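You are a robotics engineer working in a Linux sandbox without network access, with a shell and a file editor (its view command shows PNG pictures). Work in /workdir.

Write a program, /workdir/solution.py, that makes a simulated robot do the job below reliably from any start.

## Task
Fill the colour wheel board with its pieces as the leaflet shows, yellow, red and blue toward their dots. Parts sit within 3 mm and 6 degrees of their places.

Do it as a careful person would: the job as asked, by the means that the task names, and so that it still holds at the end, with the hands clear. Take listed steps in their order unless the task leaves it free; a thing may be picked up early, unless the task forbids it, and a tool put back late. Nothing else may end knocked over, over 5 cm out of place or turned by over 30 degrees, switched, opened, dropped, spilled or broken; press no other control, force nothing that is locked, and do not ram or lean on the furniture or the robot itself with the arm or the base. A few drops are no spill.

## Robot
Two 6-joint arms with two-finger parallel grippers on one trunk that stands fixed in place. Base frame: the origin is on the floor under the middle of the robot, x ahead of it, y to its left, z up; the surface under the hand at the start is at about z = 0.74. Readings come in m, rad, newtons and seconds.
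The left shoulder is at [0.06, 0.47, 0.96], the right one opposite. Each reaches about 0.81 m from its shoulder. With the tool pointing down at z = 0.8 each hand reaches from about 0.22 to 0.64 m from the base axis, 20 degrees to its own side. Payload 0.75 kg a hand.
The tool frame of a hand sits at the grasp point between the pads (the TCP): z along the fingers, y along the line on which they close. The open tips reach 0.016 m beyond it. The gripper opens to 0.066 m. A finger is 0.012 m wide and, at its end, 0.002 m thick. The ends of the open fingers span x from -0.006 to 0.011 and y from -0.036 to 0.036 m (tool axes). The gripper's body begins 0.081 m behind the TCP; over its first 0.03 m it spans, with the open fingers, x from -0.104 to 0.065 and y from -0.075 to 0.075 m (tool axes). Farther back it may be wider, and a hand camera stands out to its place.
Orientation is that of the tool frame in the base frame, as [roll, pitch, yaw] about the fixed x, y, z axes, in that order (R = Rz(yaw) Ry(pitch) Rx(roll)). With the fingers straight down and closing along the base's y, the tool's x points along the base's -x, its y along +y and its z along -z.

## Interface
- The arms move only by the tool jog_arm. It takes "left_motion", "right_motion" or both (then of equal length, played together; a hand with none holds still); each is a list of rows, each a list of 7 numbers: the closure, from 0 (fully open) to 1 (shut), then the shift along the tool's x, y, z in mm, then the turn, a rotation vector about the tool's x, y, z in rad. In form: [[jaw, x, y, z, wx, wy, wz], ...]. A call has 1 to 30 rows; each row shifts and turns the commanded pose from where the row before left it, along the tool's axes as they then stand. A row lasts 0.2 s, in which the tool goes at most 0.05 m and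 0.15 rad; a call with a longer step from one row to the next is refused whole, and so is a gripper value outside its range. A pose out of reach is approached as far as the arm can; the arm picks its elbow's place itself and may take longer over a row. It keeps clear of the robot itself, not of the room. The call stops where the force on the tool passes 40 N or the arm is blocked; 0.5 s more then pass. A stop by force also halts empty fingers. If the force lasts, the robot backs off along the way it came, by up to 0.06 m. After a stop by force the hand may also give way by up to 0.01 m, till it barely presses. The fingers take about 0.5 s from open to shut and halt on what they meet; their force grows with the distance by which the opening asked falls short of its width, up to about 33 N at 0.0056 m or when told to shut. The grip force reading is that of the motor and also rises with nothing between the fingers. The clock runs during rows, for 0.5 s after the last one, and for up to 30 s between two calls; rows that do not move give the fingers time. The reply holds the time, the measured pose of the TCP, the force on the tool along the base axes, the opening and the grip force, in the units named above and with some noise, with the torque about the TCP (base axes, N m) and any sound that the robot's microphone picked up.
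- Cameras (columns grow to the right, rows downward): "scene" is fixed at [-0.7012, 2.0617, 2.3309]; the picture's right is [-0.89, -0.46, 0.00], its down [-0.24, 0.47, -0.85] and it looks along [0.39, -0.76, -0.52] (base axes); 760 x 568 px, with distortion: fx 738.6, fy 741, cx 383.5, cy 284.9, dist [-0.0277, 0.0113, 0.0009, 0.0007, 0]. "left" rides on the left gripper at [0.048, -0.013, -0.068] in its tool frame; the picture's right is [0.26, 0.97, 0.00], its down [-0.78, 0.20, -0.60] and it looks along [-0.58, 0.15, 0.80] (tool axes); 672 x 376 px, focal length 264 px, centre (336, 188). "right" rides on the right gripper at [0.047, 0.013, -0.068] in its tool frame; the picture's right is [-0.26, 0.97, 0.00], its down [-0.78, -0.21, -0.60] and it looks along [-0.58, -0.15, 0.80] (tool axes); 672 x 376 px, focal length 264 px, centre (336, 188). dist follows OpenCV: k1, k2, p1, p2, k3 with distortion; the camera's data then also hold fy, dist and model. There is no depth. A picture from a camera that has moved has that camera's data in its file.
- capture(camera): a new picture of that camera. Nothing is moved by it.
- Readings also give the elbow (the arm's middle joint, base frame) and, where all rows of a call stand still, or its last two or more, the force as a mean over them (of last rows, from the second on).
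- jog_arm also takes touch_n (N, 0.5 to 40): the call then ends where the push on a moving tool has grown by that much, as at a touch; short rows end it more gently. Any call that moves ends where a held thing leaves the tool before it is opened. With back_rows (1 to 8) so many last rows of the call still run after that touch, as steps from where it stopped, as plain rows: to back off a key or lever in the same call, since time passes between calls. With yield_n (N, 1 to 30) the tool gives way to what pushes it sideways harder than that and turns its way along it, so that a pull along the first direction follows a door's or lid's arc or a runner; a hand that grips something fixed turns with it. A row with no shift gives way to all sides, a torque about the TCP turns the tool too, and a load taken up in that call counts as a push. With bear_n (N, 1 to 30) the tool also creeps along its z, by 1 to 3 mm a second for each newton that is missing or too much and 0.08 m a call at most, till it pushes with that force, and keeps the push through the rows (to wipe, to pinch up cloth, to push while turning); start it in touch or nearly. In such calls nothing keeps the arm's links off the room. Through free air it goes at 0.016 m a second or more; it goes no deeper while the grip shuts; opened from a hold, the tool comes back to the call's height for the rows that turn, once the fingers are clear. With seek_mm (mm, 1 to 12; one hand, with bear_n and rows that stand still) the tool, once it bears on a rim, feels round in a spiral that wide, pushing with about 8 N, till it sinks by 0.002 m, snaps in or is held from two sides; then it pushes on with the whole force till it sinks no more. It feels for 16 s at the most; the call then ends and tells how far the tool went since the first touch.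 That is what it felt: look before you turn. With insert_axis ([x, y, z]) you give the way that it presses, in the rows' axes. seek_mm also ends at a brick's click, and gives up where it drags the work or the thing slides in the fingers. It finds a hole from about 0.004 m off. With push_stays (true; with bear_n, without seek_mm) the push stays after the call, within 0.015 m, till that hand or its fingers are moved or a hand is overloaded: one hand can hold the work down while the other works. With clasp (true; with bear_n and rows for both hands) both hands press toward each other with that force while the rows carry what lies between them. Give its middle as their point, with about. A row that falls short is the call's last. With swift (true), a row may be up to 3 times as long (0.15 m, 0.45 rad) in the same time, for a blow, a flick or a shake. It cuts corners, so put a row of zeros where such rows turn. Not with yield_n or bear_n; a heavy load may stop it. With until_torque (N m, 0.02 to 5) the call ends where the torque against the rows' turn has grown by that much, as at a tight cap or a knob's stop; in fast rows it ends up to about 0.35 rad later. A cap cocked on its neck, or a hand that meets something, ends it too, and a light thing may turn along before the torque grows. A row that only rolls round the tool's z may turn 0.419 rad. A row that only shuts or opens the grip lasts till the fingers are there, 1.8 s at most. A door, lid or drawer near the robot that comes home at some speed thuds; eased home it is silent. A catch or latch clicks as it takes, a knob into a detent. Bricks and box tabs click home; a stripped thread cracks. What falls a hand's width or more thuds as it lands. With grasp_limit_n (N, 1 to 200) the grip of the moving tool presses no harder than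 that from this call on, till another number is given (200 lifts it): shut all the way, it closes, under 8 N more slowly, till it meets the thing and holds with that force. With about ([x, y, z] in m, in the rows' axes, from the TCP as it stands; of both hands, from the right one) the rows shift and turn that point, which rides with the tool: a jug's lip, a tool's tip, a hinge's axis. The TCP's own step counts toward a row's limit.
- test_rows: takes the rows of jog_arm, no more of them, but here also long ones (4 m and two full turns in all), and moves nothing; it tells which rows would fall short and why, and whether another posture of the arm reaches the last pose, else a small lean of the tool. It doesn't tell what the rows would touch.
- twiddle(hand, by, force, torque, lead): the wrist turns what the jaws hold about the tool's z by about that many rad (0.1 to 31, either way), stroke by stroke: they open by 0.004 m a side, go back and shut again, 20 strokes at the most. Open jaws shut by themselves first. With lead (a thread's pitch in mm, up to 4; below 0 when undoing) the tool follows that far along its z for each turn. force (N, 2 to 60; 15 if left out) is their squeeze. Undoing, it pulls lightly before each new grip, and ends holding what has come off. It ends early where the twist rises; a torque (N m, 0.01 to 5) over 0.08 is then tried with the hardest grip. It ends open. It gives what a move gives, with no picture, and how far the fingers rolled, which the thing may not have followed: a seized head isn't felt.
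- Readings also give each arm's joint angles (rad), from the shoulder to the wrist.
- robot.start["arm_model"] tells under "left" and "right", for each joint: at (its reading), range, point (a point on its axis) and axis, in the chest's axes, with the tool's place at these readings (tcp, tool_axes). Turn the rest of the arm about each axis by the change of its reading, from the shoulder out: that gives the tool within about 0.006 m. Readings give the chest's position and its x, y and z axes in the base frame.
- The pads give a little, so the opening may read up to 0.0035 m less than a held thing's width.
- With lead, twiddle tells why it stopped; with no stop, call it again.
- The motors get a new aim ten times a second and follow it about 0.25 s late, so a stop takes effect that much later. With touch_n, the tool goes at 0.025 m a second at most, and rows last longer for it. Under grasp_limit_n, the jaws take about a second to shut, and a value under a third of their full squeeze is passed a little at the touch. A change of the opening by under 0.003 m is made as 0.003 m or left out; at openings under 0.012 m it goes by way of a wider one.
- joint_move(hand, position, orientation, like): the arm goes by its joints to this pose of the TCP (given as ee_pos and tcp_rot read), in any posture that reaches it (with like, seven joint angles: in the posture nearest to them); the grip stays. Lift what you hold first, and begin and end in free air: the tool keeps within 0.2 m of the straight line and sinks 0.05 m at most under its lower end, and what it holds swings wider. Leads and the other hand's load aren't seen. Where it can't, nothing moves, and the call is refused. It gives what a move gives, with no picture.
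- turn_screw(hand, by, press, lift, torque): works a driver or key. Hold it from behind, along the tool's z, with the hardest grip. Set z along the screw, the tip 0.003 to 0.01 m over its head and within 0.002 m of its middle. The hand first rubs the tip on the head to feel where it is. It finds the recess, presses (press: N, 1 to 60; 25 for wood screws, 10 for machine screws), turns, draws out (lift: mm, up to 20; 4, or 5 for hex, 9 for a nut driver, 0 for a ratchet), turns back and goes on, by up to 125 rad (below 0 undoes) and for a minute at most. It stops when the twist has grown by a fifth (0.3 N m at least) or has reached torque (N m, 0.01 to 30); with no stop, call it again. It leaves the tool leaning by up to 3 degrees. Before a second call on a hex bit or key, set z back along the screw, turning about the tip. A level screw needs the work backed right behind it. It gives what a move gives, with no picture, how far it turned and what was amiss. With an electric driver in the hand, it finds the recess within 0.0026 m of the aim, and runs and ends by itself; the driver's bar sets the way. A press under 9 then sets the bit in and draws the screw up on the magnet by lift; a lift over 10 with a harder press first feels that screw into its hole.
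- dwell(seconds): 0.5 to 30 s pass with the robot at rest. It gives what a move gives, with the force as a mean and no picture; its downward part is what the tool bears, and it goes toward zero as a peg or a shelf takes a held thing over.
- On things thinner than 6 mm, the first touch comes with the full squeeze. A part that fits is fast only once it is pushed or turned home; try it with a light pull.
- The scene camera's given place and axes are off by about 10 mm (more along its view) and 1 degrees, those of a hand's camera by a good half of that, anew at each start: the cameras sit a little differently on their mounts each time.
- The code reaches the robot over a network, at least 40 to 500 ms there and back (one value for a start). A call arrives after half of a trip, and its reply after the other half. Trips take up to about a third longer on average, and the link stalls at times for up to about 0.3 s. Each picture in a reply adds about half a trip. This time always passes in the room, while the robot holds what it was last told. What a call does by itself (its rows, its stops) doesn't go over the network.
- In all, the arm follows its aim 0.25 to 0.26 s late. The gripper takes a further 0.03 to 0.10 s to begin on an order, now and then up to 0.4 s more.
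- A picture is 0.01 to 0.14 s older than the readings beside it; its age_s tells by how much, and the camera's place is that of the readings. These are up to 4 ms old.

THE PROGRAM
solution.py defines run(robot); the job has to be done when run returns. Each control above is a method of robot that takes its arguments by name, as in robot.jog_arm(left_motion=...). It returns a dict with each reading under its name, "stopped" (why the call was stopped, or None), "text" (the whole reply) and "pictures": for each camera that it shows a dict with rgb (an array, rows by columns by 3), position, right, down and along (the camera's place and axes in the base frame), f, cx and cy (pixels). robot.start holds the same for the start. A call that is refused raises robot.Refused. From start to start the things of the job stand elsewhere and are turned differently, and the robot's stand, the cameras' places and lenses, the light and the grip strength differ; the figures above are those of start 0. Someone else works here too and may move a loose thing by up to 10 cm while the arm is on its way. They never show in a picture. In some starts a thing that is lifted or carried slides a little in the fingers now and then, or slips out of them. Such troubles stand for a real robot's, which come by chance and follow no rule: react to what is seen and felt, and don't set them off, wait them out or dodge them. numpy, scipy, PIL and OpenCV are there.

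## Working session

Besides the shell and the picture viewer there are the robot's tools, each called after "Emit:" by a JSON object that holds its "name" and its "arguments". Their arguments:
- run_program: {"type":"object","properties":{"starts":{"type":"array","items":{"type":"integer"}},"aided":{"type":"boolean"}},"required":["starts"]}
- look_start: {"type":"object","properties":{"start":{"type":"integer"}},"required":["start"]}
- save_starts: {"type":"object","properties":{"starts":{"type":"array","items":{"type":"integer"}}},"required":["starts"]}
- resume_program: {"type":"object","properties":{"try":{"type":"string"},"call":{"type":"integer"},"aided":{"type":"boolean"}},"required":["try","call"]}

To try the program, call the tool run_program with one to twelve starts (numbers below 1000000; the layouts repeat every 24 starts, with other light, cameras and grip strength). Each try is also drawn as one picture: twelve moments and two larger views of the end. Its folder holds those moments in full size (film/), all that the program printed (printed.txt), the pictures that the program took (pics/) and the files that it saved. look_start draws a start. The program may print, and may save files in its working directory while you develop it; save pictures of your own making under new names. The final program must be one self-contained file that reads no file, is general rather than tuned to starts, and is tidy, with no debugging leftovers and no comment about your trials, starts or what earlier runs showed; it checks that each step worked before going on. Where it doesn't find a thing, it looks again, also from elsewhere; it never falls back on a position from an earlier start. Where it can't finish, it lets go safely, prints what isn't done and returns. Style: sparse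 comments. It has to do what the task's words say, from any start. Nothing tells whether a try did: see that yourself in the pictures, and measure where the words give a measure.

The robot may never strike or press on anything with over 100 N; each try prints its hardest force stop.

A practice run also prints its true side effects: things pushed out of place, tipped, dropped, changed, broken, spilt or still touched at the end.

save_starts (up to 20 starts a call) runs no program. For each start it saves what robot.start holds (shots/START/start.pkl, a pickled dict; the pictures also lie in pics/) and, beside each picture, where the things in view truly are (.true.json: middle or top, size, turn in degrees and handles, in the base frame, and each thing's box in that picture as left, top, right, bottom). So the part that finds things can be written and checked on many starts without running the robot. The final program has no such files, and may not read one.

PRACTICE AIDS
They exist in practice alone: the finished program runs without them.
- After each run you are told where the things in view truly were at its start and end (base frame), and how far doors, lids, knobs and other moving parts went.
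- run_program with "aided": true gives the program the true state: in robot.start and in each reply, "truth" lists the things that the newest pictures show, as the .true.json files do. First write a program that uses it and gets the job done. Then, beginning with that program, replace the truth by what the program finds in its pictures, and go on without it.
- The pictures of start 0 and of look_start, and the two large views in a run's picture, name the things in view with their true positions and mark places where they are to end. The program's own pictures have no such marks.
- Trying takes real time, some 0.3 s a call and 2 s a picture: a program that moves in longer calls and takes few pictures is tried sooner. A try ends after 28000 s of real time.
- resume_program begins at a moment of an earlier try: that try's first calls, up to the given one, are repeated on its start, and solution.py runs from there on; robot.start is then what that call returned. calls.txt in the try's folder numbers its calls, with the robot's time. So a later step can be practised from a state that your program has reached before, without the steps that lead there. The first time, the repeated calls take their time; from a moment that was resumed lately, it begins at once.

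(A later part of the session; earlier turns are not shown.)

```bash
cd /workdir && cat src/d_scene.py src/e_plan.py
```

```text
# ---------------------------------------------------------------- the scene

class Thing:
    """The board or a piece at one place, with the fits that show it there."""

    def __init__(self, kind, pose, fits=()):
        self.kind, self.pose, self.fits = kind, pose, list(fits)


def level(fit, height):
    """The fit's pose, moved along the line of sight to this height and laid flat."""
    eye, pose = fit.view.pose[:3, 3], fit.world
    return flat(eye + (pose[:3, 3] - eye) * (height - eye[2]) / (pose[2, 3] - eye[2]), yaw_of(pose))


def weights_of(fit, kind):
    spread = np.linalg.inv(fit.information / 2 + np.diag([400] * 3 + [10] * 3))
    sight = inv(fit.pose)[:3, 3] * (.002 if kind == 'board' else .015)
    spread += np.diag(np.square([.4 * MM] * 3 + [.2 * DEG if kind == 'board' else DEG] * 3))
    spread[:3, :3] += np.outer(sight, sight)
    return np.linalg.cholesky(np.linalg.inv(spread)).T


def calibrate(arms, things):
    """Adjust the arms' errors and the things' places till all pictures agree."""
    things = [thing for thing in things if thing.fits]
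    owner, fits = zip(*[(k, fit) for k, thing in enumerate(things) for fit in thing.fits])
    owner = np.array(owner)
    weights = np.array([weights_of(fit, things[k].kind) for k, fit in zip(owner, fits)])
    unseen = inv(np.array([fit.pose for fit in fits]))
    readings, side = np.array([fit.view.q for fit in fits]), np.array([arms.index(fit.view.arm) for fit in fits])
    heights = [thing.pose[2, 3] for thing in things]
    count = len(arms) * len(DOUBT)

    def misses(x):
        cameras = np.zeros_like(unseen)
        for k, (arm, errors) in enumerate(zip(arms, x[:count].reshape(len(arms), -1))):
            arm.assume(errors * DOUBT)
            cameras[side == k] = arm.tool(readings[side == k]) @ arm.mount
        places = x[count:].reshape(-1, 3)
        poses = flat(np.c_[places[:, :2], heights], places[:, 2])
        for thing, pose in zip(things, poses):
            thing.pose = pose
        return (weights @ untwist(unseen @ inv(cameras) @ poses[owner])[..., None])[..., 0]

    x = np.concatenate([arm.errors / DOUBT for arm in arms] + [(*t.pose[:2, 3], yaw_of(t.pose)) for t in things])
    prior = np.r_[np.ones(count), np.zeros(len(x) - count)]
    for rounds in range(4):
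        miss = misses(x)
        slope = np.stack([(misses(x + 1e-6 * e) - miss) / 1e-6 for e in np.eye(len(x))], -1)
        size = norm(miss, axis=1)
        trust = 1 / (1 + (size / max(4, 2 * np.median(size))) ** 2)
        x -= np.linalg.solve(np.einsum('n,nij,nik->jk', trust, slope, slope, optimize=True) + np.diag(prior + 1e-3),
                             np.einsum('n,nij,ni->j', trust, slope, miss) + prior * x)
        if abs(misses(x) - miss).max() < .5:
            break


def rough_board(views, filled=False):
    """Middle of the wood-coloured disc in these pictures, which may be filled with pieces."""
    xs, ys = .5 + span(.35, .004), span(.4, .004)
    cells = lift(grid(xs, ys), TABLE_Z + BOARD_H).reshape(len(xs), len(ys), 3)
    radius = np.hypot(*np.mgrid[-40:41, -40:41]) * .004
    disc = np.float32(radius < RIM_R - .004) - (abs(radius - RIM_R - .02) < .014)
    score = 0
    for view in views:
        uv = view.project(inv(view.pose), cells)
        known, warm, rgb = (view.sample(image, uv) for image in (view.free(), view.warm, view.im))
        red, green = rgb[..., 0], rgb[..., 1]
        wood = (warm > .1) & (warm < .6) & (green > .65 * red) & (green < 1.03 * red) & (red > 100)
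        wood |= filled & (abs(chroma_of(rgb)) > .3)
        score = score + cv2.filter2D(np.float32((2. * wood - 1) * known), -1, disc, borderType=cv2.BORDER_CONSTANT)
    return cells.reshape(-1, 3)[score.argmax()]


def dots_turn(fits):
    """Turn of the board's frame, in sixths, that brings the yellow, red and blue dots to their places."""
    score = np.zeros(6)
    for fit in fits:
        view, free = fit.view, fit.view.free()
        for k, colour in itertools.product(range(6), ('yellow', 'red', 'blue')):
            middle = DOT_R * circle(60 * DEG * k + yaw_of(seat((colour, 'kite'))))
            uv = view.project(fit.pose, lift(middle + grid(*[span(2 * MM, MM)] * 2)))
            chroma = chroma_of(view.sample(view.im, uv)) * view.sample(free, uv)
            score[k] += (np.clip(abs(chroma) - .3, 0, 1) * (hue_gap(np.angle(chroma) / DEG, HUE[colour]) < 14)).mean()
    return score.argmax() if score.max() > 0 else None


def hue_gap(a, b):
    return abs(wrap((a - b) * DEG)) / DEG


def gather(sightings):
    """The pieces that these sightings show, each with its paint, its hue and the weight of its evidence."""
    groups, pieces = [], []
    for sighting in sorted(sightings, key=lambda s: -s.weight):
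        pose = level(sighting.fit, PIECE_Z)
        for first, members in groups:
            if apart(first, pose) < .022:
                members.append(sighting)
                break
        else:
            groups.append((pose, [sighting]))
    for _, members in groups:
        kind = max(OUTLINE, key=lambda k: sum(s.weight for s in members if s.kind == k))
        members = [s for s in members if s.kind == kind and s.weight > .03]
        if sum(s.weight for s in members) > .25:
            pose = level(members[0].fit, PIECE_Z)
            piece = Thing(kind, pose, [s.fit for s in members if s.weight > .25
                                       and abs(wrap(yaw_of(s.fit.world) - yaw_of(pose))) < 15 * DEG])
            piece.hue = np.angle(sum(s.weight * abs(s.paint) ** 2 * np.exp(1j * s.hue * DEG) for s in members)) / DEG
            piece.paint, piece.weight = members[0].paint, sum(s.weight for s in members)
            pieces.append(piece)
    return pieces


def name_pieces(pieces, hues):
    """Give the names of these hues to the pieces whose shapes and hues suit them best."""
    names = list(hues)
    cost = [[(hue_gap(p.hue, hues[name]) / 6) ** 2 + 99 * (p.kind != name[1]) - 4 * min(p.weight, 1.5) for p in pieces]
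            + [4] * len(names) for name in names]
    return {names[i]: pieces[j] for i, j in zip(*linear_sum_assignment(cost)) if j < len(pieces)} if names else {}


class Relief:
    """Heights of what stands on the table, widened by a margin."""
    CELL, CORNER = 3 * MM, np.array([-.3, -1.2])

    def __init__(self, board, pieces, leaflet):
        self.heights = np.full((500, 800), TABLE_Z, np.float32)
        self.fill(board, BOARD_HULL)
        for piece in sorted(pieces, key=lambda p: p.pose[2, 3]):
            self.fill(piece.pose, lift(OUTLINE[piece.kind]))
        for piece in pieces:
            self.fill(piece.pose, KNOB_HULL)
        self.heights = cv2.dilate(self.heights, cv2.getStructuringElement(cv2.MORPH_ELLIPSE, (5, 5)))
        self.leaflet = leaflet

    def fill(self, pose, hull):
        points = apply(pose, hull)
        cells = cv2.convexHull(np.int32((points[:, :2] - self.CORNER)[:, ::-1] / self.CELL * 8))
        cv2.fillConvexPoly(self.heights, cells, float(points[:, 2].max()), cv2.LINE_8, 3)

    def under(self, points):
        cells = np.clip(np.int32((points[..., :2] - self.CORNER) / self.CELL + .5), 0, np.subtract(self.heights.shape, 1))
        return self.heights[cells[..., 0], cells[..., 1]]

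    def clearance(self, points):
        return np.minimum(points[..., 2] - self.under(points), self.leaflet.distance(points) - .008).min(-1)


class Leaflet:
    """The leaflet leans back over its base; its frame lies in the middle of its foot line, x toward the back."""
    LEAN, WIDTH, LENGTH = 30 * DEG, .42, .305
    RISE, FACE = np.array([np.sin(LEAN), 0, np.cos(LEAN)]), np.array([-np.cos(LEAN), 0, np.sin(LEAN)])

    def __init__(self, pose, margin=0.):
        self.pose, self.half, self.top = pose, self.WIDTH / 2 + margin, self.LENGTH * self.RISE
        self.hull = np.array([(x, y, z) for x, z in ((0, 0), self.top[::2], (self.top[0], 0)) for y in (-self.half, self.half)])

    def distance(self, points):
        points = apply(inv(self.pose), points)
        return np.max([points @ self.FACE, points[..., 2] - self.top[2], abs(points[..., 1]) - self.half], 0)

    def found_in(self, views):
        """The leaflet placed by its eight printed wheels, searched near this guess."""
        moves = grid(span(.025, .005), span(.1, .004), span(4 * DEG, 2 * DEG))
        poses = self.pose @ flat(lift(moves[:, :2]), moves[:, 2])
        wheels = grid((np.arange(4) - 1.5) * .1011, [.065, .194])[:, None]
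        rings = [(wheels + r * circle(np.arange(12) * 30 * DEG)).reshape(-1, 2) @ [(0, 1, 0), self.RISE] for r in (.039, .049)]
        score, count = 0, 100
        for view in views:
            if inv(inv(view.pose) @ self.pose)[:3, 3] @ self.FACE > .12:
                colour = cv2.GaussianBlur(np.float32(np.clip(abs(chroma_of(view.im)) / .2, 0, 1)), (0, 0), 1.2)
                inner, outer = (view.project(inv(view.pose) @ poses, ring) for ring in rings)
                known = view.sample(view.free(), inner)
                score += (known * (view.sample(colour, inner) - view.sample(colour, outer))).sum(1)
                count += known.sum(1)
        return Leaflet(poses[np.argmax(score / count)]) if np.max(score / count) > .15 else self


# ---------------------------------------------------------------- planning

PINCH = np.array([2.3, 0, 11.5]) * MM
READY = 28 * MM
CARRY_Z = TABLE_Z + 75 * MM
SIGHT = np.array([-.28, 0, .96])
HAND_POINTS = np.array(
    [(x, s * y, z) for s in (-1, 1) for x, y, z in (
        (-4, 16, 12), (8, 16, 12), (-10, 24, -5), (12, 24, -5), (-16, 32, -22), (15, 32, -22), (-22, 40, -38), (19, 40, -38),
        (29, 40, -48), (28, 18, -45), (-30, 40, -60), (-15, 75, -81), (15, 75, -81), (-15, 55, -81), (15, 55, -81),
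        (-20, 75, -110), (20, 75, -110), (56, 12, -62), (56, 35, -62), (66, 12, -78), (66, 35, -78), (70, 35, -110),
        (-95, 8, -85), (-95, 26, -85), (-70, 26, -82), (-45, 26, -81), (-104, 26, -110), (-104, 8, -110),
        (-70, 40, -150), (50, 40, -150), (-40, 45, -210), (40, 45, -210))]) * MM
YAWS = np.arange(36) * 10 * DEG
TILTS = np.array([0, -10, 10, -18, 18, -25, 25, -31, 31, -36, 36, -40, 40, -44, -47]) * DEG
TURNS = about(2, YAWS)[:, None] @ about(1, TILTS) @ HAND_DOWN
# Tool poses in a piece's frame that pinch its knob; the more the hand leans, the higher it takes it.
GRASPS = frame(TURNS, np.multiply.outer(3 + 5 * abs(np.sin(TILTS)) + 5 * np.cos(TILTS), UP) * MM) @ frame(pos=-PINCH)
LOOK_BACK = shift(-.015, 0, -.045)
# A piece goes in toe first: tipped, short of its place, and deep enough to be led there by the pocket's walls.
TOE = {kind: np.array([pick(OUTLINE[kind][:, 0]), 0, -THICK]) for kind, pick in (('segment', min), ('kite', max), ('triangle', max))}


def tipped(kind, short):
    way = np.sign(TOE[kind][0])
    return frame(about(1, way * 10 * DEG), TOE[kind] + (-way * short, 0, POCKET - 3.7 * MM)) @ frame(pos=-TOE[kind])


ENTRY = {'segment': tipped('segment', 6 * MM), 'kite': tipped('kite', 3.5 * MM), 'triangle': tipped('triangle', 4 * MM)}


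def grown(kind, margin):
    """Points over a piece and this margin around it."""
    points = grid(span(.07, .007), span(.07, .007))
    return lift(points[depth_in(kind, points) > -margin])


def raised(pose, height):
    return shift(0, 0, height) @ pose


def at_carry_height(pose):
    return raised(pose, max(CARRY_Z - pose[2, 3], .02))


def strain(arm, tools, relief, lenient=False):
    """Cost of tool poses: near 0 where they are easy, over 100 where they are out of reach or hit something."""
    q = arm.joints(tools)
    room = np.minimum(q - JOINT_RANGE[0], JOINT_RANGE[1] - q)
    gap = relief.clearance(apply(tools, HAND_POINTS))
    cost = (np.clip(1 - room / (.1, .15, .55, .9, .35, .25), 0, 3) ** 2).sum(-1) + 2 * np.clip(1 - gap / .015, 0, 1) ** 2
    return cost + 100 * ((room.min(-1) < -.05 * lenient) + (gap < .002 - .005 * lenient)) - 2000 * np.minimum(gap, 0)


def grasp_costs(arm, pose, relief):
    """Cost of each grasp on a piece at this pose, with the way to it and from it."""
    tools = pose @ GRASPS
    stages = (tools, tools @ LOOK_BACK, at_carry_height(pose) @ GRASPS)
    return np.max([strain(arm, stage, relief) for stage in stages], 0) + .5 * (TILTS / (25 * DEG)) ** 2


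def stance(arm, tool):
    x, y, _ = tool[:3, 3] - HAND * tool[:3, 2] - arm.shoulder
    yaw, tilt, side = Rotation.from_matrix(tool[:3, :3] @ HAND_DOWN).as_euler('ZYX')
    return np.array([np.arctan2(y, x), np.hypot(x, y), tool[2, 3], wrap(yaw - np.arctan2(y, x)), tilt, side])


def stance_tool(arm, stances):
    bearing, radius, z, yaw, tilt, side = np.moveaxis(stances, -1, 0)
    rot = about(2, bearing + yaw) @ about(1, tilt) @ about(0, side) @ HAND_DOWN
    xy = arm.shoulder[:2] + radius[..., None] * circle(bearing) + HAND * rot[..., :2, 2]
    return frame(rot, np.concatenate([xy, z[..., None]], -1))


def route(arm, start, goal, relief, load=np.zeros((0, 3))):
    """Tool poses from start to goal, as low and level as the joints and the obstacles allow."""
    a, b = stance(arm, start), stance(arm, goal)
    s = np.linspace(0, 1, 41)[:, None]
    bump = np.sin(np.pi / 2 * np.clip(4 * np.minimum(s, 1 - s), 0, 1))
    detours = grid([0, -.04, .04, -.09, .09, -.16, .16], [0, .03, .08, .16], [0, 1])
    stances = np.tile(a + s * (b - a), (len(detours), 1, 1))
    stances[..., 1:3] += bump * detours[:, None, :2]
    stances[..., 4] *= 1 - bump[:, 0] * detours[:, 2:]
    tools = stance_tool(arm, stances)
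    q = arm.joints(tools)
    room = np.minimum(q - JOINT_RANGE[0], JOINT_RANGE[1] - q).min(-1)
    gap = relief.clearance(apply(tools, np.vstack([HAND_POINTS, load])))
    beyond = np.clip(np.minimum(room[:, [0, -1]].min(1), 0) - room.min(1), 0, None)
    close = np.clip(np.minimum(gap[:, [0, -1]].min(1)[:, None] + .015 * bump[:, 0], .02) - gap, 0, None).max(1)
    cost = (abs(detours) @ (3, 8, .8 if len(load) else .1) + .1 * abs(np.diff(q, axis=1)).sum((1, 2))
            + 60 * beyond + 200 * close)
    best = cost.argmin()
    if beyond[best] > .1 or gap[best].min() < min(gap[best, [0, -1]].min(), 0) - .003:
        raise Setback(f'no free way for the {arm.hand} arm')
    return tools[best, 1:]


def vantage(arm, target, distance, yaw, relief):
    """Tool pose from which the camera sees the target above the fingers, from about that far and that side."""
    tools = frame(TURNS, target - TURNS @ (arm.mount[:3, 3] + distance * SIGHT))
    cost = (strain(arm, tools, relief) + 3 * wrap(YAWS - yaw)[:, None] ** 2 + 4 * (TILTS - .1) ** 2
            + np.clip(1 - relief.clearance(apply(tools, HAND_POINTS)) / .05, 0, 1) * 5)
    best = np.unravel_index(cost.argmin(), cost.shape)
    return tools[best], cost[best]
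```

```bash
cd /workdir && sed -n 195,275p src/b_vision.py
```

```text
    points, _, normal = edges.shown(view, start)
    dark = cv2.GaussianBlur(np.clip((150 - bright) / 60, 0, 1), (0, 0), 1)
    moves = np.float32(grid(*[span(21 * MM, 1.5 * MM)] * 3))
    uv = view.pixels(np.float32(apply(start, points)) + moves[:, None])
    score = (view.sample(dark, uv - 4 * normal) - view.sample(dark, uv + 4 * normal)).mean(1)
    start = frame(pos=moves[score.argmax()]) @ start
    return Fit(view, start, lambda pose: [edges], [.01] * 3 + [.1 * DEG] * 3, (5, 3, 2, 2))


# ---------------------------------------------------------------- pieces

def depth_in(kind, points):
    """How far inside a piece's outline these points lie."""
    corners = np.float32(OUTLINE[kind] / MM)
    return np.array([cv2.pointPolygonTest(corners, tuple(p), True) for p in points / MM]) * MM


def border_of(corners):
    rows = np.array([(a + t * (b - a), (b - a) / norm(b - a)) for a, b in zip(corners, np.roll(corners, -1, 0))
                     for t in np.linspace(0, 1, int(norm(b - a) / (2 * MM)) + 2)[1:-1]])
    return lift(rows[:, 0]), lift(rows[:, 1]), np.cross(lift(rows[:, 1]), UP)


def top_points(kind):
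    points = grid(span(60 * MM, 2 * MM), span(60 * MM, 2 * MM))
    return lift(points[(depth_in(kind, points) > 2 * MM) & (norm(points, axis=1) > KNOB_R + 2 * MM)])


BORDER = {kind: border_of(corners) for kind, corners in OUTLINE.items()}
TOP_POINTS = {kind: top_points(kind) for kind in OUTLINE}
RING = lift(circle(np.arange(24) * 15 * DEG))


def piece_model(view, kind, paint, mask, thick=THICK):
    """Edges of a piece, of whose sides so much shows."""
    points, along, outward = BORDER[kind]
    outer, inner = paint_edge(view, paint), paint_edge(view, paint, True)

    def model(pose):
        eye = inv(pose)[:3, 3]
        clear = mask.copy()
        view.cover(clear, pose, KNOB_HULL)
        side = ((eye - points) * outward).sum(1) / ((eye - points) ** 2).sum(1) * thick * view.f
        edges = [Edges(points[pick] - depth * UP, along[pick], outward[pick], contrast, clear)
                 for pick, depth, contrast in ((side < 0, 0, outer), (side > 3, 0, inner), (side >= 0, thick, outer))]
        knob = KNOB_R * RING + np.where(RING @ eye < KNOB_R, KNOB_H - KNOB_BEVEL, 0)[:, None] * UP
        pick = depth_in(kind, (eye + (knob - eye) * eye[2] / (eye[2] - knob[:, 2:]) + 2 * MM * RING)[:, :2]) > 0
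        return edges + [Edges(knob[pick], np.cross(UP, RING[pick]), -RING[pick], outer, mask)]
    return model


def paint_of(view, pose, kind, mask):
    """Colour of a piece's top face, the share of that face that is of this colour, and its brightness."""
    clear = mask.copy()
    view.cover(clear, pose, KNOB_HULL, 1)
    uv = view.project(pose, TOP_POINTS[kind])
    uv = uv[view.sample(clear, uv) > .9]
    if len(uv) < 10:
        return 1e-3 + 0j, 0., 0.
    rgb = view.sample(view.im, uv)
    chroma = chroma_of(rgb)
    sound = view.sample(view.burnt, uv) < .3
    good = chroma[sound] if sound.mean() > .2 else chroma
    paint = np.median(good.real) + 1j * np.median(good.imag) + 1e-6
    return paint, np.mean(likeness(chroma, paint) > .4), np.median(rgb.max(1))


class Sighting:
    """A piece in one picture. score tells how well its outline fits, weight how far it is to be trusted."""

    def __init__(self, kind, fit, mask, shape=1.):
        self.kind, self.fit, view = kind, fit, fit.view
        self.paint, evenness, brightness = paint_of(view, fit.pose, kind, mask)
        self.hue = np.angle(self.paint) / DEG
        # Warm paints look redder in the shade.
        self.hue += .04 * (200 - brightness) * np.exp(-((self.hue - 30) / 30) ** 2)
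        self.shown = view.sample(mask, view.project(fit.pose, TOP_POINTS[kind])).mean()
        self.score = fit.score * evenness * shape
        uv = view.project(fit.pose, lift(grid(*[span(2 * MM, 2 * MM)] * 2), KNOB_H))
        knob = chroma_of(view.sample(view.im, uv)).mean()
        wooden = abs(knob - .2 * np.exp(35j * DEG)) < .22 and view.sample(mask, uv).mean() > .5
```

```bash
cd /workdir && sed -n 1,300p src/f_job.py
```

```text
# ---------------------------------------------------------------- the job

COARSE = np.array([1.5 * MM] * 3 + [1.5 * DEG] * 3)
FINE = np.array([.5 * MM] * 2 + [MM] + [DEG] * 2 + [.4 * DEG])
HOVER = np.array([MM] * 2 + [2.5 * MM] + [1.5 * DEG] * 2 + [.6 * DEG])
SWEEP = ((.3, .3, 0), (.48, .3, 0), (.66, .3, 0), (.48, .14, -90), (.48, .32, -90), (.48, .5, -90))
TRIES = 8


class Job:
    """A piece is loose (its pose known), lost, in a hand or placed (its pose in the board's frame known)."""

    def __init__(self, robot):
        self.arms = [Arm(robot, 'left'), Arm(robot, 'right')]
        self.views = [View(robot.start['pictures'][arm.hand], arm) for arm in self.arms]
        self.busy = set(self.arms)
        self.board = self.leaflet = self.ground = None
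        self.loose, self.placed, self.last_seen, self.strays, self.landmarks = {}, {}, {}, [], []
        self.hues = {name: HUE[name[0]] for name in ORDER}
        self.paints = {name: .7 * np.exp(1j * hue * DEG) for name, hue in self.hues.items()}
        self.name = self.holder = self.held = None
        self.failures, self.doubtful, self.inspected = Counter(), False, False

    # Moving about

    def standing(self):
        return {**self.loose, **{name: Thing(p.kind, self.board.pose @ p.pose) for name, p in self.placed.items()}}

    def relief(self, without=None):
        return Relief(self.board.pose, [p for name, p in self.standing().items() if name != without] + self.strays, self.leaflet)

    def travel(self, arm, goal, opening=None):
        """Go up, across and down to the goal, with the other arm out of the way."""
        for other in self.busy - {arm}:
            self.park(other)
        self.busy.add(arm)
        self.move(arm, goal, opening)

    def move(self, arm, goal, opening=None):
        start = arm.tool()
        load = apply(self.held, body_hull(self.name[1])) if arm is self.holder else np.zeros((0, 3))
        low = CARRY_Z + (.015 if len(load) else 0)
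        above = [raised(pose, max(low - pose[2, 3], 0)) for pose in (start, goal)]
        legs = [(arm.line(above[0]), .02)] if above[0][2, 3] > start[2, 3] + .004 else []
        legs.append((route(arm, *above, self.relief(), load), .035))
        if above[1][2, 3] > goal[2, 3]:
            legs.append((arm.line(goal, above[1]), .015))
        arm.follow(legs, opening)

    def park(self, arm):
        self.move(arm, frame(HAND_DOWN, arm.shoulder + (.3, .06 * np.sign(arm.shoulder[1]), .04)))
        self.busy.discard(arm)

    def look_at(self, target, distance, yaw, arm=None):
        relief = self.relief()
        options = {a: vantage(a, target, distance, yaw * DEG, relief) for a in ([arm] if arm else self.arms)}
        arm = min(options, key=lambda a: options[a][1] - (a in self.busy))
        if options[arm][1] > 100:
            return None
        self.travel(arm, options[arm][0], None if self.holder else OPENING)
        return arm.look()

    # Finding things

    def clear_mask(self, view):
        mask = view.free()
        if view.arm is self.holder:
            view.cover_piece(mask, inv(view.arm.mount) @ self.held, self.name[1], 4)
        return mask

    def pieces_in(self, view, middle=(.5, 0), half=(.33, .7)):
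        mask, seen = view.free(), inv(view.pose)
        view.cover(mask, seen @ self.board.pose, BOARD_HULL)
        view.cover(mask, seen @ self.leaflet.pose, self.leaflet.hull)
        for piece in self.placed.values():
            view.cover_piece(mask, seen @ self.board.pose @ piece.pose, piece.kind)
        return find_pieces(view, mask, PIECE_Z, middle, half)

    def survey(self):
        """Find the board, the leaflet and the pieces, and learn from them where the hands truly are."""
        self.board = Thing('board', flat(rough_board(self.views), 0))
        self.leaflet = Leaflet(flat(self.board.pose[:3, 3] + (.115, -.015, -BOARD_H), 0), .07)
        self.landmarks, close, wide = [self.board], [], self.views[:2]
        for arm in sorted(self.arms, key=lambda a: abs(a.tool()[1, 3])):
            side, change = np.sign(arm.shoulder[1]), 15 * self.failures[None]
            for distance, yaw in ((.26, 0), (.22, -90), (.3, 50)):
                close.append(self.look_at(self.board.pose[:3, 3], distance, (yaw + change) * side, arm))
            for x, y, yaw in SWEEP:
                wide.append(self.look_at(np.array([x, y * side, TABLE_Z]), .42, yaw * side, arm))
            arm.seat = inv(fit_fingers([v for v in close + wide if v and v.arm is arm]).pose @ frame(pos=-FINGERTIP))
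            arm.assume(arm.errors)
        self.views = [view for view in wide + close if view]
        self.find_board([view for view in close + wide if view])
        self.leaflet = Leaflet(flat(self.board.pose[:3, 3] + (.14, -.015, -BOARD_H), 0), .06).found_in(self.views)
        pieces = gather([s for view in self.views for s in self.pieces_in(view)])
        self.loose = name_pieces(pieces, self.hues)
        self.strays = [piece for piece in pieces if piece not in self.loose.values() and piece.weight > .6]
        for name, piece in self.loose.items():
            self.hues[name], self.paints[name] = piece.hue, piece.paint
        self.landmarks += self.loose.values()
        calibrate(self.arms, self.landmarks)
        ground = [apply(p.pose, lift(OUTLINE[p.kind])) for p in self.loose.values()] + [apply(self.board.pose, BOARD_HULL)]
        self.ground = cv2.convexHull(np.float32(np.vstack(ground)[:, :2]))
        note('survey', None, len(self.loose), len(self.strays), len(self.board.fits), self.board.pose[:2, 3] * 1e3, yaw_of(self.board.pose) / DEG)  #DEV

    def find_board(self, views):
        board = self.board
        for view in views:
            known = sum(fit.view.arm is view.arm for fit in board.fits)
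            reach = (.02, .02, .009) if known > 1 else (.045, .045, .021)
            turns = [0] if board.fits else np.arange(-20, 40, 10) * DEG
            guess = inv(view.pose) @ board.pose
            fits = [search_board(view, guess @ flat((0, 0, 0), a), view.free(), reach) for a in turns if norm(guess[:3, 3]) < .5]
            best = max(filter(None, fits), key=lambda f: f.support, default=None)
            if best and best.score > .55 and best.support > 120:
                board.pose = board.pose if board.fits else level(best, BOARD_Z)
                board.fits.append(best)
                calibrate(self.arms, self.landmarks)
        sixths = dots_turn(board.fits)
        if sixths is None:
            raise Setback('the board and its dots were not found')
        spin = flat((0, 0, 0), 60 * DEG * sixths)
        board.pose = board.pose @ spin
        for fit in board.fits if sixths else []:
            fit.pose, both = fit.pose @ spin, np.kron(np.eye(2), spin[:3, :3])
            fit.information = both.T @ fit.information @ both

    def board_in(self, view, guess=None, reach=8):
        """The board in a picture, if it is about where it should be."""
        mask, start = self.clear_mask(view), inv(view.pose) @ (self.board.pose if guess is None else guess)
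        for piece in self.loose.values():
            view.cover_piece(mask, inv(view.pose) @ piece.pose, piece.kind)
        fit = Fit(view, start, board_model(view, start, mask, self.placed), [3 * MM] * 2 + [MM] + [.2 * DEG] * 2 + [DEG],
                  (reach, 6, 4, 3, 2, 2))
        note('board', fit, untwist(inv(start) @ fit.pose) * DEVS)  #DEV
        return fit if fit.score > .42 and fit.support > 35 else None

    def remember_board(self, fit):
        pose = level(fit, BOARD_Z)
        if apart(pose, self.board.pose) > 2 * MM or abs(yaw_of(inv(pose) @ self.board.pose)) > DEG:
            self.board = Thing('board', pose)
            self.landmarks.append(self.board)
        self.board.fits.append(fit)

    def follow_board(self, arm=None):
        """Find the board again after it has been moved."""
        for distance, yaw in ((.3, 0), (.3, 70), (.3, -70), (.4, 0)):
            view = self.look_at(self.board.pose[:3, 3], distance, yaw, arm)
            if view:
                middle = rough_board([view], bool(self.placed))
                fits = [self.board_in(view, flat(middle, yaw_of(self.board.pose) + a), 10) for a in span(30 * DEG, 5 * DEG)]
                fit = max(filter(None, fits), key=lambda f: f.support, default=None)
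                if fit and fit.support > 150 and (self.placed or not dots_turn([fit])):
                    return self.remember_board(fit)
        raise Setback('the board was not found again')

    def lose(self, name, where):
        self.loose.pop(name, None)
        self.last_seen[name] = lift(where[:2], PIECE_Z)

    def settle_at(self, name, fit):
        """Note where a piece lies that may be tilted, or on the board."""
        pose = fit.world
        on_table = lean_of(pose) < 5 * DEG and pose[2, 3] < PIECE_Z + 5 * MM
        self.loose[name] = Thing(name[1], level(fit, PIECE_Z) if on_table else pose)

    def recount(self, view):
        """Take note of the pieces that a picture shows in new places on the table."""
        pieces, hues = gather(self.pieces_in(view)), {n: h for n, h in self.hues.items() if n not in self.placed}
        for name, known in self.loose.items():
            for piece in pieces:
                if apart(piece.pose, known.pose) < .012 and piece.kind == known.kind and hue_gap(piece.hue, hues[name]) < 13:
                    pieces.remove(piece)
                    del hues[name]
                    break
        for name, piece in name_pieces(pieces, hues).items():
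            if hue_gap(piece.hue, hues[name]) < (7 if name in self.loose else 13):
                self.loose[name] = piece
                self.strays = [stray for stray in self.strays if apart(stray.pose, piece.pose) > .015]
                note('recount', None, name, piece.pose[:2, 3] * 1e3, piece.weight)  #DEV

    def search(self, view, name):
        """Look for a piece's paint wherever no other piece accounts for it."""
        mask, camera, paint = view.free(), view.pose, self.paints[name]
        view.cover(mask, inv(camera) @ self.leaflet.pose, self.leaflet.hull)
        for other, piece in self.standing().items():
            if likeness(self.paints[other], paint) > .3:
                view.cover_piece(mask, inv(camera) @ piece.pose, piece.kind, 1)
        painted = cv2.morphologyEx(np.uint8(paint_map(view, paint, mask) > .5), cv2.MORPH_OPEN, np.ones((4, 4)))
        _, _, stats, middles = cv2.connectedComponentsWithStats(painted)
        found = []
        for area, uv in sorted(zip(stats[1:, 4], middles[1:]), key=lambda blob: -blob[0])[:4]:
            ray = camera[:3, :3] @ np.r_[(uv - view.centre) / view.f, 1]
            low, high = ((z - camera[2, 3]) / min(ray[2], -.1) for z in (PIECE_Z + 4 * MM, BOARD_Z + 12 * MM))
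            depth = high if norm((camera[:3, 3] + high * ray - self.board.pose[:3, 3])[:2]) < RIM_R else low
            if 3e-4 < area * (depth / view.f) ** 2 < 7e-3 and depth < .4:
                guesses = inv(camera) @ flat(camera[:3, 3] + depth * ray, YAWS)
                found.append(search_piece(view, name[1], paint, mask, guesses, np.diag([5 * MM] * 2 + [7 * MM] + [14 * DEG] * 2 + [6 * DEG])))
                note('search', found[-1].fit, found[-1].score, found[-1].hue, found[-1].fit.world[:3, 3] * 1e3, lean_of(found[-1].fit.world) / DEG)  #DEV
        best = max((s for s in found if s.shown > .5 and hue_gap(s.hue, self.hues[name]) < 11), key=lambda s: s.score, default=None)
        if best and best.score > .4:
            self.settle_at(name, best.fit)

    def find(self, name):
        """Look for a lost piece where it was last, on the board, and then all over the table."""
        board, change = self.board.pose[:3, 3], 25 * self.failures[name]
        last = self.last_seen.get(name, board)
        stops = [(last, .22, 0), (last, .32, 80), (last, .32, -80), (board, .26, 0), (board, .26, -90), (board, .26, 90)]
        stops += [(np.array([x, y * side, TABLE_Z]), .32, yaw * side) for side in (-1, 1) for x, y, yaw in SWEEP]
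        for target, distance, yaw in stops:
            view = self.look_at(target, distance, yaw + change % 50)
            if view:
                self.recount(view)
            if view and name not in self.loose:
                self.search(view, name)
            if name in self.loose:
                return
        self.failures[name] += 2
        raise Setback('it was not found')

    # Planning

    def free_spots(self, kind, relief, step=.03):
        """Places among the pieces where one more has room, each with the turns at which it has."""
        rim = apply(flat((0, 0, 0), YAWS), grown(kind, 6 * MM))
        for spot in lift(grid(.45 + span(.24, step), span(.39, step)), PIECE_Z):
            if cv2.pointPolygonTest(self.ground, tuple(spot[:2]), True) > .008:
                free = np.flatnonzero(relief.clearance(spot + rim) > .004)
                if len(free) and min(norm((spot - arm.shoulder)[:2]) for arm in self.arms) < .62:
                    yield spot, free

    def relays(self, kind, relief, puts, step):
        """For each grasp, the least cost of getting the piece home, and where to lay it down first."""
        goals, costs = [None], [np.full(puts.shape, np.inf)]
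        for spot, free in self.free_spots(kind, relief, step):
            here = np.float32([grasp_costs(arm, frame(pos=spot), relief) for arm in self.arms])
            goals += [flat(spot, YAWS[k]) for k in free]
            costs += [np.roll(here, -k, 1) for k in free]
        costs, onward = np.float32(costs), np.float32(puts)
        for _ in range(3):
            through = costs + (costs + onward).min((1, 2, 3), keepdims=True) + 2
            through[0] = puts
            onward = through.min(0)
        return onward, np.array(goals + [None], object)[through.argmin(0)]

    def plan(self, name, fussy):
        """Arm, grasp and goal for a piece's next move: its pocket (None), or a free spot on the way there."""
        relief, pose, pocket = self.relief(name), self.loose[name].pose, self.board.pose @ seat(name)
        # After a setback another grasp is preferred.
        whim = min(self.failures[name], 2) * np.random.default_rng(self.failures[name]).random((2, len(YAWS), 1))
        picks = np.array([grasp_costs(arm, pose, relief) for arm in self.arms]) + whim
        puts = np.array([np.maximum(grasp_costs(arm, pocket, relief), strain(arm, pocket @ ENTRY[name[1]] @ GRASPS, relief))
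                         for arm in self.arms]) + .5 * (TILTS / (25 * DEG)) ** 2
        onward, goals = puts, np.full(puts.shape, None)
        for step, bearable in ((.03, puts.min() + 3 if fussy else 50), (.015, 50)):
            if (picks + onward).min() > bearable:
                onward, goals = self.relays(name[1], relief, puts, step)
        best = np.unravel_index((picks + onward).argmin(), picks.shape)
        note('plan', None, name, self.arms[best[0]].hand, np.array([(picks + onward).min(), TILTS[best[2]] / DEG, best[1] * 10]), goals[best] is not None)  #DEV
        if picks[best] + onward[best] > 100:
            self.lose(name, pose[:3, 3])
            raise Setback('no grasp is in reach')
        return self.arms[best[0]], GRASPS[best[1:]], goals[best]

    # Handling

    def pick(self, name, arm, grasp):
        """Look at a piece closely, take it by its knob and lift it."""
        piece, kind = self.loose[name], name[1]
        self.travel(arm, piece.pose @ grasp @ LOOK_BACK, READY)
        view = arm.look()
        seen = [s for s in (self.pieces_in(view, piece.pose[:2, 3], (.03, .03)) if piece.pose[2, 3] == PIECE_Z else [])
                if s.kind == kind and hue_gap(s.hue, self.hues[name]) < 12 and s.score > .5]
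        if seen:
            sighting = max(seen, key=lambda s: s.score)
            self.loose[name] = Thing(kind, level(sighting.fit, PIECE_Z))
        else:
            sighting = search_piece(view, kind, self.paints[name], view.free(), inv(view.pose) @ piece.pose,
                                    np.diag([5 * MM] * 3 + [8 * DEG] * 3))
            self.settle_at(name, sighting.fit)
        change = untwist(inv(piece.pose) @ self.loose[name].pose)
        note('pick', sighting.fit, len(seen), sighting.score, sighting.hue - self.hues[name], change * DEVS)  #DEV
        if sighting.score < .35 or sighting.shown < .4 or hue_gap(sighting.hue, self.hues[name]) > 12:
            self.lose(name, piece.pose[:3, 3])
            raise Setback('it is not where it was')
        if norm(change[:3]) > 12 * MM or norm(change[3:]) > 15 * DEG:
            raise Setback('it has been moved')
        if seen and piece in self.landmarks and norm(change[:3]) < 6 * MM:
            piece.fits.append(sighting.fit)
        calibrate(self.arms, self.landmarks)
        self.settle_at(name, sighting.fit)
        self.paints[name], pose = sighting.paint, self.loose[name].pose
        arm.follow([(arm.line(raised(pose @ grasp, 2.5 * MM)), .012)])
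        arm.settle(pose @ grasp, COARSE, 3)
        held = inv(arm.tool()) @ pose
        arm.grip(0)
        if not 8 * MM < arm.width < 14 * MM:
            raise Setback('the fingers missed the knob')
```

```bash
cd /workdir && sed -n 300,560p src/f_job.py; cat dev/z_log.py dev/lib.py dev/p3.py dev/fake.py dev/s1.py
```

```text
            raise Setback('the fingers missed the knob')
        # The fingers have drawn the knob into their middle and set it upright between them.
        held = frame(about(0, np.arctan2(-held[1, 2], -held[2, 2]))) @ held
        held[1, 3] -= apply(held, 8 * MM * UP[None])[0, 1]
        self.holder, self.held = arm, held
        del self.loose[name]
        arm.follow([(arm.line(raised(arm.tool(), max(CARRY_Z - pose[2, 3], .04))), .02)])
        self.check_held(arm.look())

    def check_held(self, view):
        if view.width < 6 * MM:
            raise Setback('it has slipped out of the fingers')
        sighting = fit_held(view, self.name[1], self.held)
        note('held', sighting.fit, sighting.score, untwist(inv(self.held) @ view.arm.mount @ sighting.fit.pose) * DEVS, view.width * 1e3)  #DEV
        if sighting.score < .25:
            raise Setback('it cannot be made out in the fingers')
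        self.held = view.arm.mount @ sighting.fit.pose

    def release(self):
        arm = self.holder
        arm.relax()
        self.holder = None
        arm.grip(READY)

    def over_pocket(self):
        """Carry the piece to well above its pocket. Returns the fit of the board from there."""
        arm, place = self.holder, self.board.pose @ seat(self.name)
        entry = place @ ENTRY[self.name[1]]
        if strain(arm, np.array([entry, place]) @ inv(self.held), self.relief(), True).max() > 100:
            raise Setback('its pocket is out of reach as it is held')
        self.travel(arm, at_carry_height(entry) @ inv(self.held))
        view = arm.look()
        self.check_held(view)
        return self.board_in(view)

    def hover(self):
        """Bring the piece just over its pocket, by sight. Returns the pose that it is to end in."""
        arm, pocket, entry = self.holder, seat(self.name), ENTRY[self.name[1]]
        fit = self.over_pocket()
        if not fit:
            self.follow_board(arm)
            fit = self.over_pocket()
        if fit:
            self.remember_board(fit)
            arm.follow([(arm.line(raised(fit.world @ pocket @ entry, 13 * MM) @ inv(self.held)), .012)])
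            view = arm.look()
            self.check_held(view)
            fit = self.board_in(view, fit.world)
        if not fit:
            raise Setback('the board cannot be made out')
        arm.settle(raised(fit.world @ pocket @ entry, 7.5 * MM) @ inv(self.held), HOVER, 4)
        return fit.world @ pocket

    def enter(self, place):
        """Toe into the pocket, along it to its end, and down flat. True if the piece then lies on its floor."""
        arm, held, kind = self.holder, self.held, self.name[1]
        toe, way = TOE[kind], np.sign(TOE[kind][0])
        push = way * place[:3, 0]

        def pose():
            return inv(place) @ arm.tool() @ held

        def toe_off():
            return apply(pose(), toe[None])[0] - toe

        def step(tag):  #DEV
            note(tag, None, toe_off() * 1e3, untwist(pose())[2:] * DEVS[2:])  #DEV

        step('above')  #DEV
        for _ in range(3):
            arm.creep(arm.miss(place @ ENTRY[kind] @ inv(held)), FINE, rows=4)
            step('entry')  #DEV
            if toe_off()[2] < POCKET - 2.4 * MM:
                break
        else:
            return False
        for _ in range(3):
            ahead, _, height = toe_off() * (way, 1, 1)
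            arm.creep(np.r_[max(-ahead, 0) * push - max(height - 2.5 * MM, 0) * UP, 0, 0, 0], FINE * (1, 1, .7, 2, 2, 1), 1.2 * push, 4)
            step('slid')  #DEV
            if way * toe_off()[0] > -MM:
                break
        if not -2 * MM < way * toe_off()[0] < 4.5 * MM:
            return False
        arm.ease(place @ shift(*toe_off()[:2], 0) @ inv(held))
        step('level')  #DEV
        for _ in range(4):
            if pose()[2, 3] < 1.2 * MM and lean_of(pose()) < 3 * DEG:
                break
            arm.creep(np.r_[0, 0, -max(pose()[2, 3], 0), arm.miss(place @ inv(held))[3:5], 0], FINE, -1.5 * UP, 3)
            step('press')  #DEV
        return pose()[2, 3] < 2.2 * MM

    def insert(self):
        name, arm = self.name, self.holder
        for _ in range(3):
            place = self.hover()
            if self.enter(place):
                break
            arm.relax()
        else:
            self.doubtful = True
            raise Setback('it does not go into its pocket')
        self.release()
        self.placed[name], self.inspected = Thing(name[1], seat(name)), False
        arm.follow([(arm.line(place @ inv(self.held) @ LOOK_BACK), .015)])
        view = arm.look()
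        fit = self.board_in(view, place @ inv(seat(name)))
        if not fit:
            self.doubtful = True
        elif not self.check_seated(name, [fit]):
            raise Setback('it does not lie flat in its pocket')

    def check_seated(self, name, fits):
        """Judge a placed piece by the pictures of these fits of the board; if it is not seated it counts as loose."""
        sightings = []
        for fit in fits:
            view, place = fit.view, fit.pose @ seat(name)
            mask = view.free()
            for other, piece in self.placed.items():
                if other != name:
                    view.cover(mask, fit.pose @ piece.pose, KNOB_HULL)
            if view.sample(mask, view.project(place, TOP_POINTS[name[1]])).mean() > .6:
                sighting, seated = fit_seated(view, name[1], place, self.paints[name], mask)
                if seated:
                    self.placed[name].pose = inv(fit.pose) @ sighting.fit.pose if name[1] != 'segment' else seat(name)
                    return True
                sightings.append(sighting)
        if not sightings:
            return True
        best = max(sightings, key=lambda s: s.score)
        self.lose(name, (self.board.pose @ self.placed.pop(name).pose)[:3, 3])
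        if best.score > .35:
            self.settle_at(name, best.fit)
        return False

    def inspect(self):
        """Look the whole board over from several sides."""
        fits = []
        for side, yaw in ((1, -80), (-1, 80), (0, 0)):
            target = self.board.pose[:3, 3] + (-.02 * (side == 0), .03 * side, 0)
            view = self.look_at(target, .2, yaw)
            if view and (fit := self.board_in(view)):
                fits.append(fit)
            elif view and not fits:
                self.follow_board()
        if not fits:
            raise Setback('the board cannot be made out')
        self.doubtful, self.inspected = False, True
        for name in list(self.placed):
            nearest = sorted(fits, key=lambda f: norm((f.pose @ seat(name))[:3, 3]))
            if self.failures[name] < TRIES - 2 and not self.check_seated(name, nearest):
                self.failures[name] += 2
                print(f'The {" ".join(name)} does not lie flat in its pocket.')

    def put_down(self, goal):
        arm, name = self.holder, self.name
        self.travel(arm, raised(goal, 14 * MM) @ inv(self.held))
        self.check_held(arm.look())
        for _ in range(3):
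            arm.creep(arm.miss(goal @ inv(self.held)), COARSE, -2 * UP, 4)
            pose = arm.tool() @ self.held
            note('down', None, untwist(inv(goal) @ pose) * DEVS)  #DEV
            if pose[2, 3] < PIECE_Z + 2 * MM:
                break
        if pose[2, 3] > PIECE_Z + 7 * MM:
            self.strays.append(Thing(name[1], goal))
            raise Setback('something lies under it')
        self.release()
        self.loose[name] = Thing(name[1], flat(lift(pose[:2, 3], PIECE_Z), yaw_of(pose)))

    def set_aside(self):
        """Lay the held piece on the nearest free spot."""
        arm, relief = self.holder, self.relief()
        goals = np.concatenate([flat(spot, YAWS[free]) for spot, free in self.free_spots(self.name[1], relief)])
        cost = strain(arm, goals @ inv(self.held), relief) + strain(arm, raised(goals, .06) @ inv(self.held), relief)
        self.put_down(goals[np.argmin(cost + 10 * apart(goals, arm.tool()))])

    def back_off(self):
        """After a setback: see what the fingers still hold, and take the hand up out of the way."""
        if self.holder and self.holder.width < 6 * MM:
            self.lose(self.name, (self.holder.tool() @ self.held)[:3, 3])
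            self.holder = None
        for arm in self.busy:
            if arm is not self.holder and arm.opening < READY:
                arm.grip(READY)
            if arm.tool()[2, 3] < CARRY_Z:
                arm.follow([(arm.line(raised(arm.tool(), CARRY_Z + .01 - arm.tool()[2, 3])), .015)])

    def advance(self):
        """Do the next thing that the job needs. False when nothing is left to do."""
        left = [name for name in ORDER if name not in self.placed and self.failures[name] < TRIES]
        if self.holder:
            self.set_aside()
        elif self.ground is None:
            self.survey()
        elif self.doubtful or not (left or self.inspected):
            self.name = None
            self.inspect()
        elif left:
            self.name = name = left[0]
            if name not in self.loose:
                self.find(name)
            for moves in range(5):
                arm, grasp, goal = self.plan(name, moves == 0)
                self.pick(name, arm, grasp)
                if goal is None:
                    self.insert()
                    note('truth', None, truth_of(name))  #DEV
                    return True
                self.put_down(goal)
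            raise Setback('its pocket stays out of reach')
        else:
            return False
        return True

    def work(self):
        troubled = False
        while self.failures[None] < 4 and max(self.failures.values(), default=0) < TRIES + 5:
            try:
                if troubled:
                    self.back_off()
                troubled = False
                if not self.advance():
                    return
            except Setback as why:
                print(f'{" ".join(self.name or ["board"]).capitalize()}: {why}.')
                note('SETBACK', None, self.name, why)  #DEV
                self.failures[self.name] += 1
                troubled = True

    def finish(self):
        """Let go of what is held, take the hands clear and tell what is not done."""
        for arm in list(self.busy):
            try:
                if arm is self.holder:
                    tool = arm.tool()
                    load = apply(tool @ self.held, body_hull(self.name[1]))
                    arm.follow([(arm.line(raised(tool, -self.relief().clearance(load))), .01)])
                    self.release()
                self.park(arm)
            except Setback as why:
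                print(f'The {arm.hand} hand could not be taken clear: {why}.')
        missing = [' '.join(name) for name in ORDER if name not in self.placed]
        print('Not in their places: ' + ', '.join(missing) if missing else 'All 18 pieces lie in their places.')


def run(robot):
    job = Job(robot)
    try:
        job.work()
    finally:
        job.finish()


import pickle as _pk, time as _tm
np.set_printoptions(suppress=True, linewidth=200, precision=2)
class _Rec:
    def __init__(s, robot):
        s._r = robot; s.start = robot.start; s.Refused = robot.Refused; s.log = [('start', {}, dict(robot.start))]; s.time = 0; s.truth = {}
        s._see(robot.start)
    def _see(s, r):
        s.time = r.get('time', s.time)
        for t in r.get('truth') or []: s.truth[t['name']] = t
    def __getattr__(s, name):
        def call(**kw):
            try: r = getattr(s._r, name)(**kw)
            except s.Refused as e:
                s.log.append((name, kw, str(e))); raise
            s._see(r); s.log.append((name, kw, dict(r)))
            if r.get('stopped'): print('STOP', len(s.log) - 1, r['stopped'])
            return r
        return call
    def save(s):
        out = []
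        for n, kw, r in s.log:
            if isinstance(r, dict) and r.get('pictures'):
                r = dict(r, pictures={c: dict(p, rgb=cv2.imencode('.png', np.asarray(p['rgb']))[1]) for c, p in r['pictures'].items()})
            out.append((n, kw, r))
        _pk.dump(out, open('log.pkl', 'wb'))
_run = run
def run(robot):
    global REC
    REC = _Rec(robot); t0 = _tm.time()
    try: _run(REC)
    finally:
        REC.save(); print('calls', len(REC.log), 'sim', REC.time, 'real', round(_tm.time() - t0), 'cpu', round(_tm.process_time()))
_NOTES = open('notes.txt', 'w')
def note(tag, fit=None, *a):
    k = len(REC.log) - 1
    s = f'{k} {tag} ' + (f'{fit.score:.2f}/{fit.count} ' if fit else '') + ' '.join(str(np.round(x, 1)) if isinstance(x, np.ndarray) else f'{x:.4g}' if isinstance(x, float) else str(x) for x in a)
    print(s, file=_NOTES, flush=True)
DEVS = np.array([1e3, 1e3, 1e3, 57.3, 57.3, 57.3])
def truth_of(name):
    t = REC.truth.get(' '.join(name)); return t and (t['centre'], t['yaw'], t['tilt'])
import sys,glob,pickle,json,time
sys.path.insert(0,'/workdir');sys.path.insert(0,'/workdir/dev')
from mont import mont
exec(compile(''.join(open(f).read() for f in sorted(glob.glob('/workdir/src/[a-y]_*.py'))),'/workdir/dev/_all.py','exec'))
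open('/workdir/dev/_all.py','w').write(''.join(open(f).read() for f in sorted(glob.glob('/workdir/src/[a-y]_*.py'))))
np.set_printoptions(suppress=True,linewidth=200,precision=2)
def picpose(pic): return frame(Rotation.from_matrix(np.stack([pic['right'],pic['down'],pic['along']],1)).as_matrix(),pic['position'])
def canvas(v,sc=1): return cv2.resize(np.uint8(np.clip(v.im[...,::-1],0,255)),None,fx=sc,fy=sc,interpolation=cv2.INTER_CUBIC)
def poly(im,v,T,P,col=(0,0,0),sc=1):
    cv2.polylines(im,[np.int32(((v.project(T,P)+.5)*sc-.5)*16)],True,col,1,cv2.LINE_AA,4)
def dots(im,uv,col=(255,0,0),sc=1):
    for u in uv:
        if abs(u).max()<2000: cv2.circle(im,tuple(np.int32(((u+.5)*sc-.5)*16)),12,col,-1,cv2.LINE_AA,4)
def text(im,s,uv,col=(0,0,0),sc=1): cv2.putText(im,s,tuple(np.int32(np.clip(uv*sc,-999,9999))),0,.4,col,1,cv2.LINE_AA)
def load(run):
    L=pickle.load(open(f'/workdir/runs/{run}/log.pkl','rb'))
    for n,kw,r in L:
        if isinstance(r,dict):
            for p in (r.get('pictures') or {}).values():
                if np.ndim(p['rgb'])<3: p['rgb']=cv2.imdecode(p['rgb'],1)
    return L
class Refused(Exception): pass
class End(BaseException): pass
class Replay:
    Refused=Refused
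    def __init__(s,run):
        s.L=load(run);s.start=s.L[0][2];s.k=0;s.truth={}
    def _next(s,name):
        s.k+=1
        if s.k>=len(s.L) or s.L[s.k][0]!=name: raise End(s.k)
        r=s.L[s.k][2]
        for t in r.get('truth') or []: s.truth[t['name']]=t
        return r
    def capture(s,**kw): return s._next('capture')
    def jog_arm(s,**kw): return s._next('jog_arm')
DEVS = np.array([1e3, 1e3, 1e3, 57.3, 57.3, 57.3])
def truth_of(name): return None
def note(*a): pass
from fake import *
import lib
last={}
def note(tag,fit=None,*a): last[tag]=a
lib.note=note
B=pickle.load(open('dev/g1.pkl','rb'))
CEN={'segment':-1.1,'kite':5.85,'triangle':5.75}
def why(j,n,pose):
    relief=j.relief(n);pocket=j.board.pose@seat(n)
    a=np.array([grasp_costs(arm,pocket,relief) for arm in j.arms]);b=np.array([strain(arm,pocket@ENTRY[n[1]]@GRASPS,relief) for arm in j.arms])
    p=np.array([grasp_costs(arm,pose,relief) for arm in j.arms])
    return f' [{n} {(pose-j.board.pose)[:2,3]} pick {p.min():.0f} seat {a.min():.0f} entry {b.min():.0f} both {np.maximum(a,b).min():.0f}] '
for n in map(int,sys.argv[1:]):
    f=Fake(n);j=Job(f);j.board=Thing('board',flat(lift(B[n][:2,3],BOARD_Z),0));j.leaflet=Leaflet(flat(j.board.pose[:3,3]+(.135,-.015,-BOARD_H),0),.04)
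    for p in glob.glob(f'shots/{n}/pics/*.true.json'):
        for t in json.load(open(p))['things']:
            nm=tuple(t['name'].split())
            if nm in ORDER: j.loose[nm]=Thing(nm[1],flat(lift(t['centre'][:2],PIECE_Z),(t['yaw']+90)*DEG)@shift(-CEN[nm[1]]*MM,0,0))
    j.ground=cv2.convexHull(np.float32(np.vstack([apply(p.pose,lift(OUTLINE[p.kind])) for p in j.loose.values()]+[apply(j.board.pose,BOARD_HULL)])[:,:2]))
    o=[];t=time.time();k=len(j.loose);worst=0
    for nm in ORDER:
        if nm in j.loose:
            pose=j.loose[nm].pose
            try:
                for m in range(5):
                    a,g,goal=j.plan(nm,m==0);w=last['plan'][2];worst=max(worst,abs(w[1]))
                    if goal is None: break
                    j.loose[nm].pose=goal
                o.append(str(m))
            except Setback as e: o.append(why(j,nm,pose))
        j.placed[nm]=Thing(nm[1],seat(nm));j.loose.pop(nm,0)
    print(n,k,j.board.pose[:2,3],''.join(o),round(worst),round(time.time()-t),flush=True)
from lib import *
class Refused(Exception): pass
class Fake:
    """kinematic stand-in: follows the command exactly, returns the start picture"""
    Refused=Refused
    def __init__(s,n):
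        s.start=pickle.load(open(f'/workdir/shots/{n}/start.pkl','rb'));s.C={h:chain(Arm(s,h).aim)[0] for h in('left','right')};s.r=dict(s.start);s.rows=0;s.sh={h:Arm(s,h).shoulder for h in s.C}
    def capture(s,camera): return s.start
    def jog_arm(s,**kw):
        h='left' if 'left_motion' in kw else 'right'
        for row in kw[h+'_motion']:
            assert norm(row[1:4])<=50 and norm(row[4:])<=.15
            s.C[h]=s.C[h]@twist(np.array(row[1:])*(1e-3,1e-3,1e-3,1,1,1));s.rows+=1
        s.r[h+'_ee_pos']=list(s.C[h][:3,3]+s.sh[h]);s.r[h+'_tcp_rot']=list(Rotation.from_matrix(s.C[h][:3,:3]).as_euler('xyz'));return s.r
if __name__=='__main__':
    B=pickle.load(open('dev/g1.pkl','rb'))
    for n in range(24):
        f=Fake(n);j=Job(f);t=time.time();V,c=j.survey();print(n,(j.board.pose-B[n])[:2,3]*1000,f.rows,round(time.time()-t,1))
        if n==0:
            for a in V:
                for v in V[a]: print(v.q,a.tool(v.q)[:3,3],stance(a,a.tool(v.q))[3:5]/DEG)
import sys; sys.path.insert(0,'dev')
from lib import *
L=load(sys.argv[1]); sc=float(sys.argv[2]); ks=list(map(int,sys.argv[3:]))
ims=[cv2.resize(list(L[k][2]['pictures'].values())[0]['rgb'][:(376 if sc<1.5 else 270),:,::-1],None,fx=sc,fy=sc,interpolation=cv2.INTER_CUBIC) for k in ks]
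n=max(1,int(2/sc))
while len(ims)%n: ims.append(ims[0]*0)
cv2.imwrite('v/s.png',np.vstack([np.hstack(ims[i:i+n]) for i in range(0,len(ims),n)]))
```

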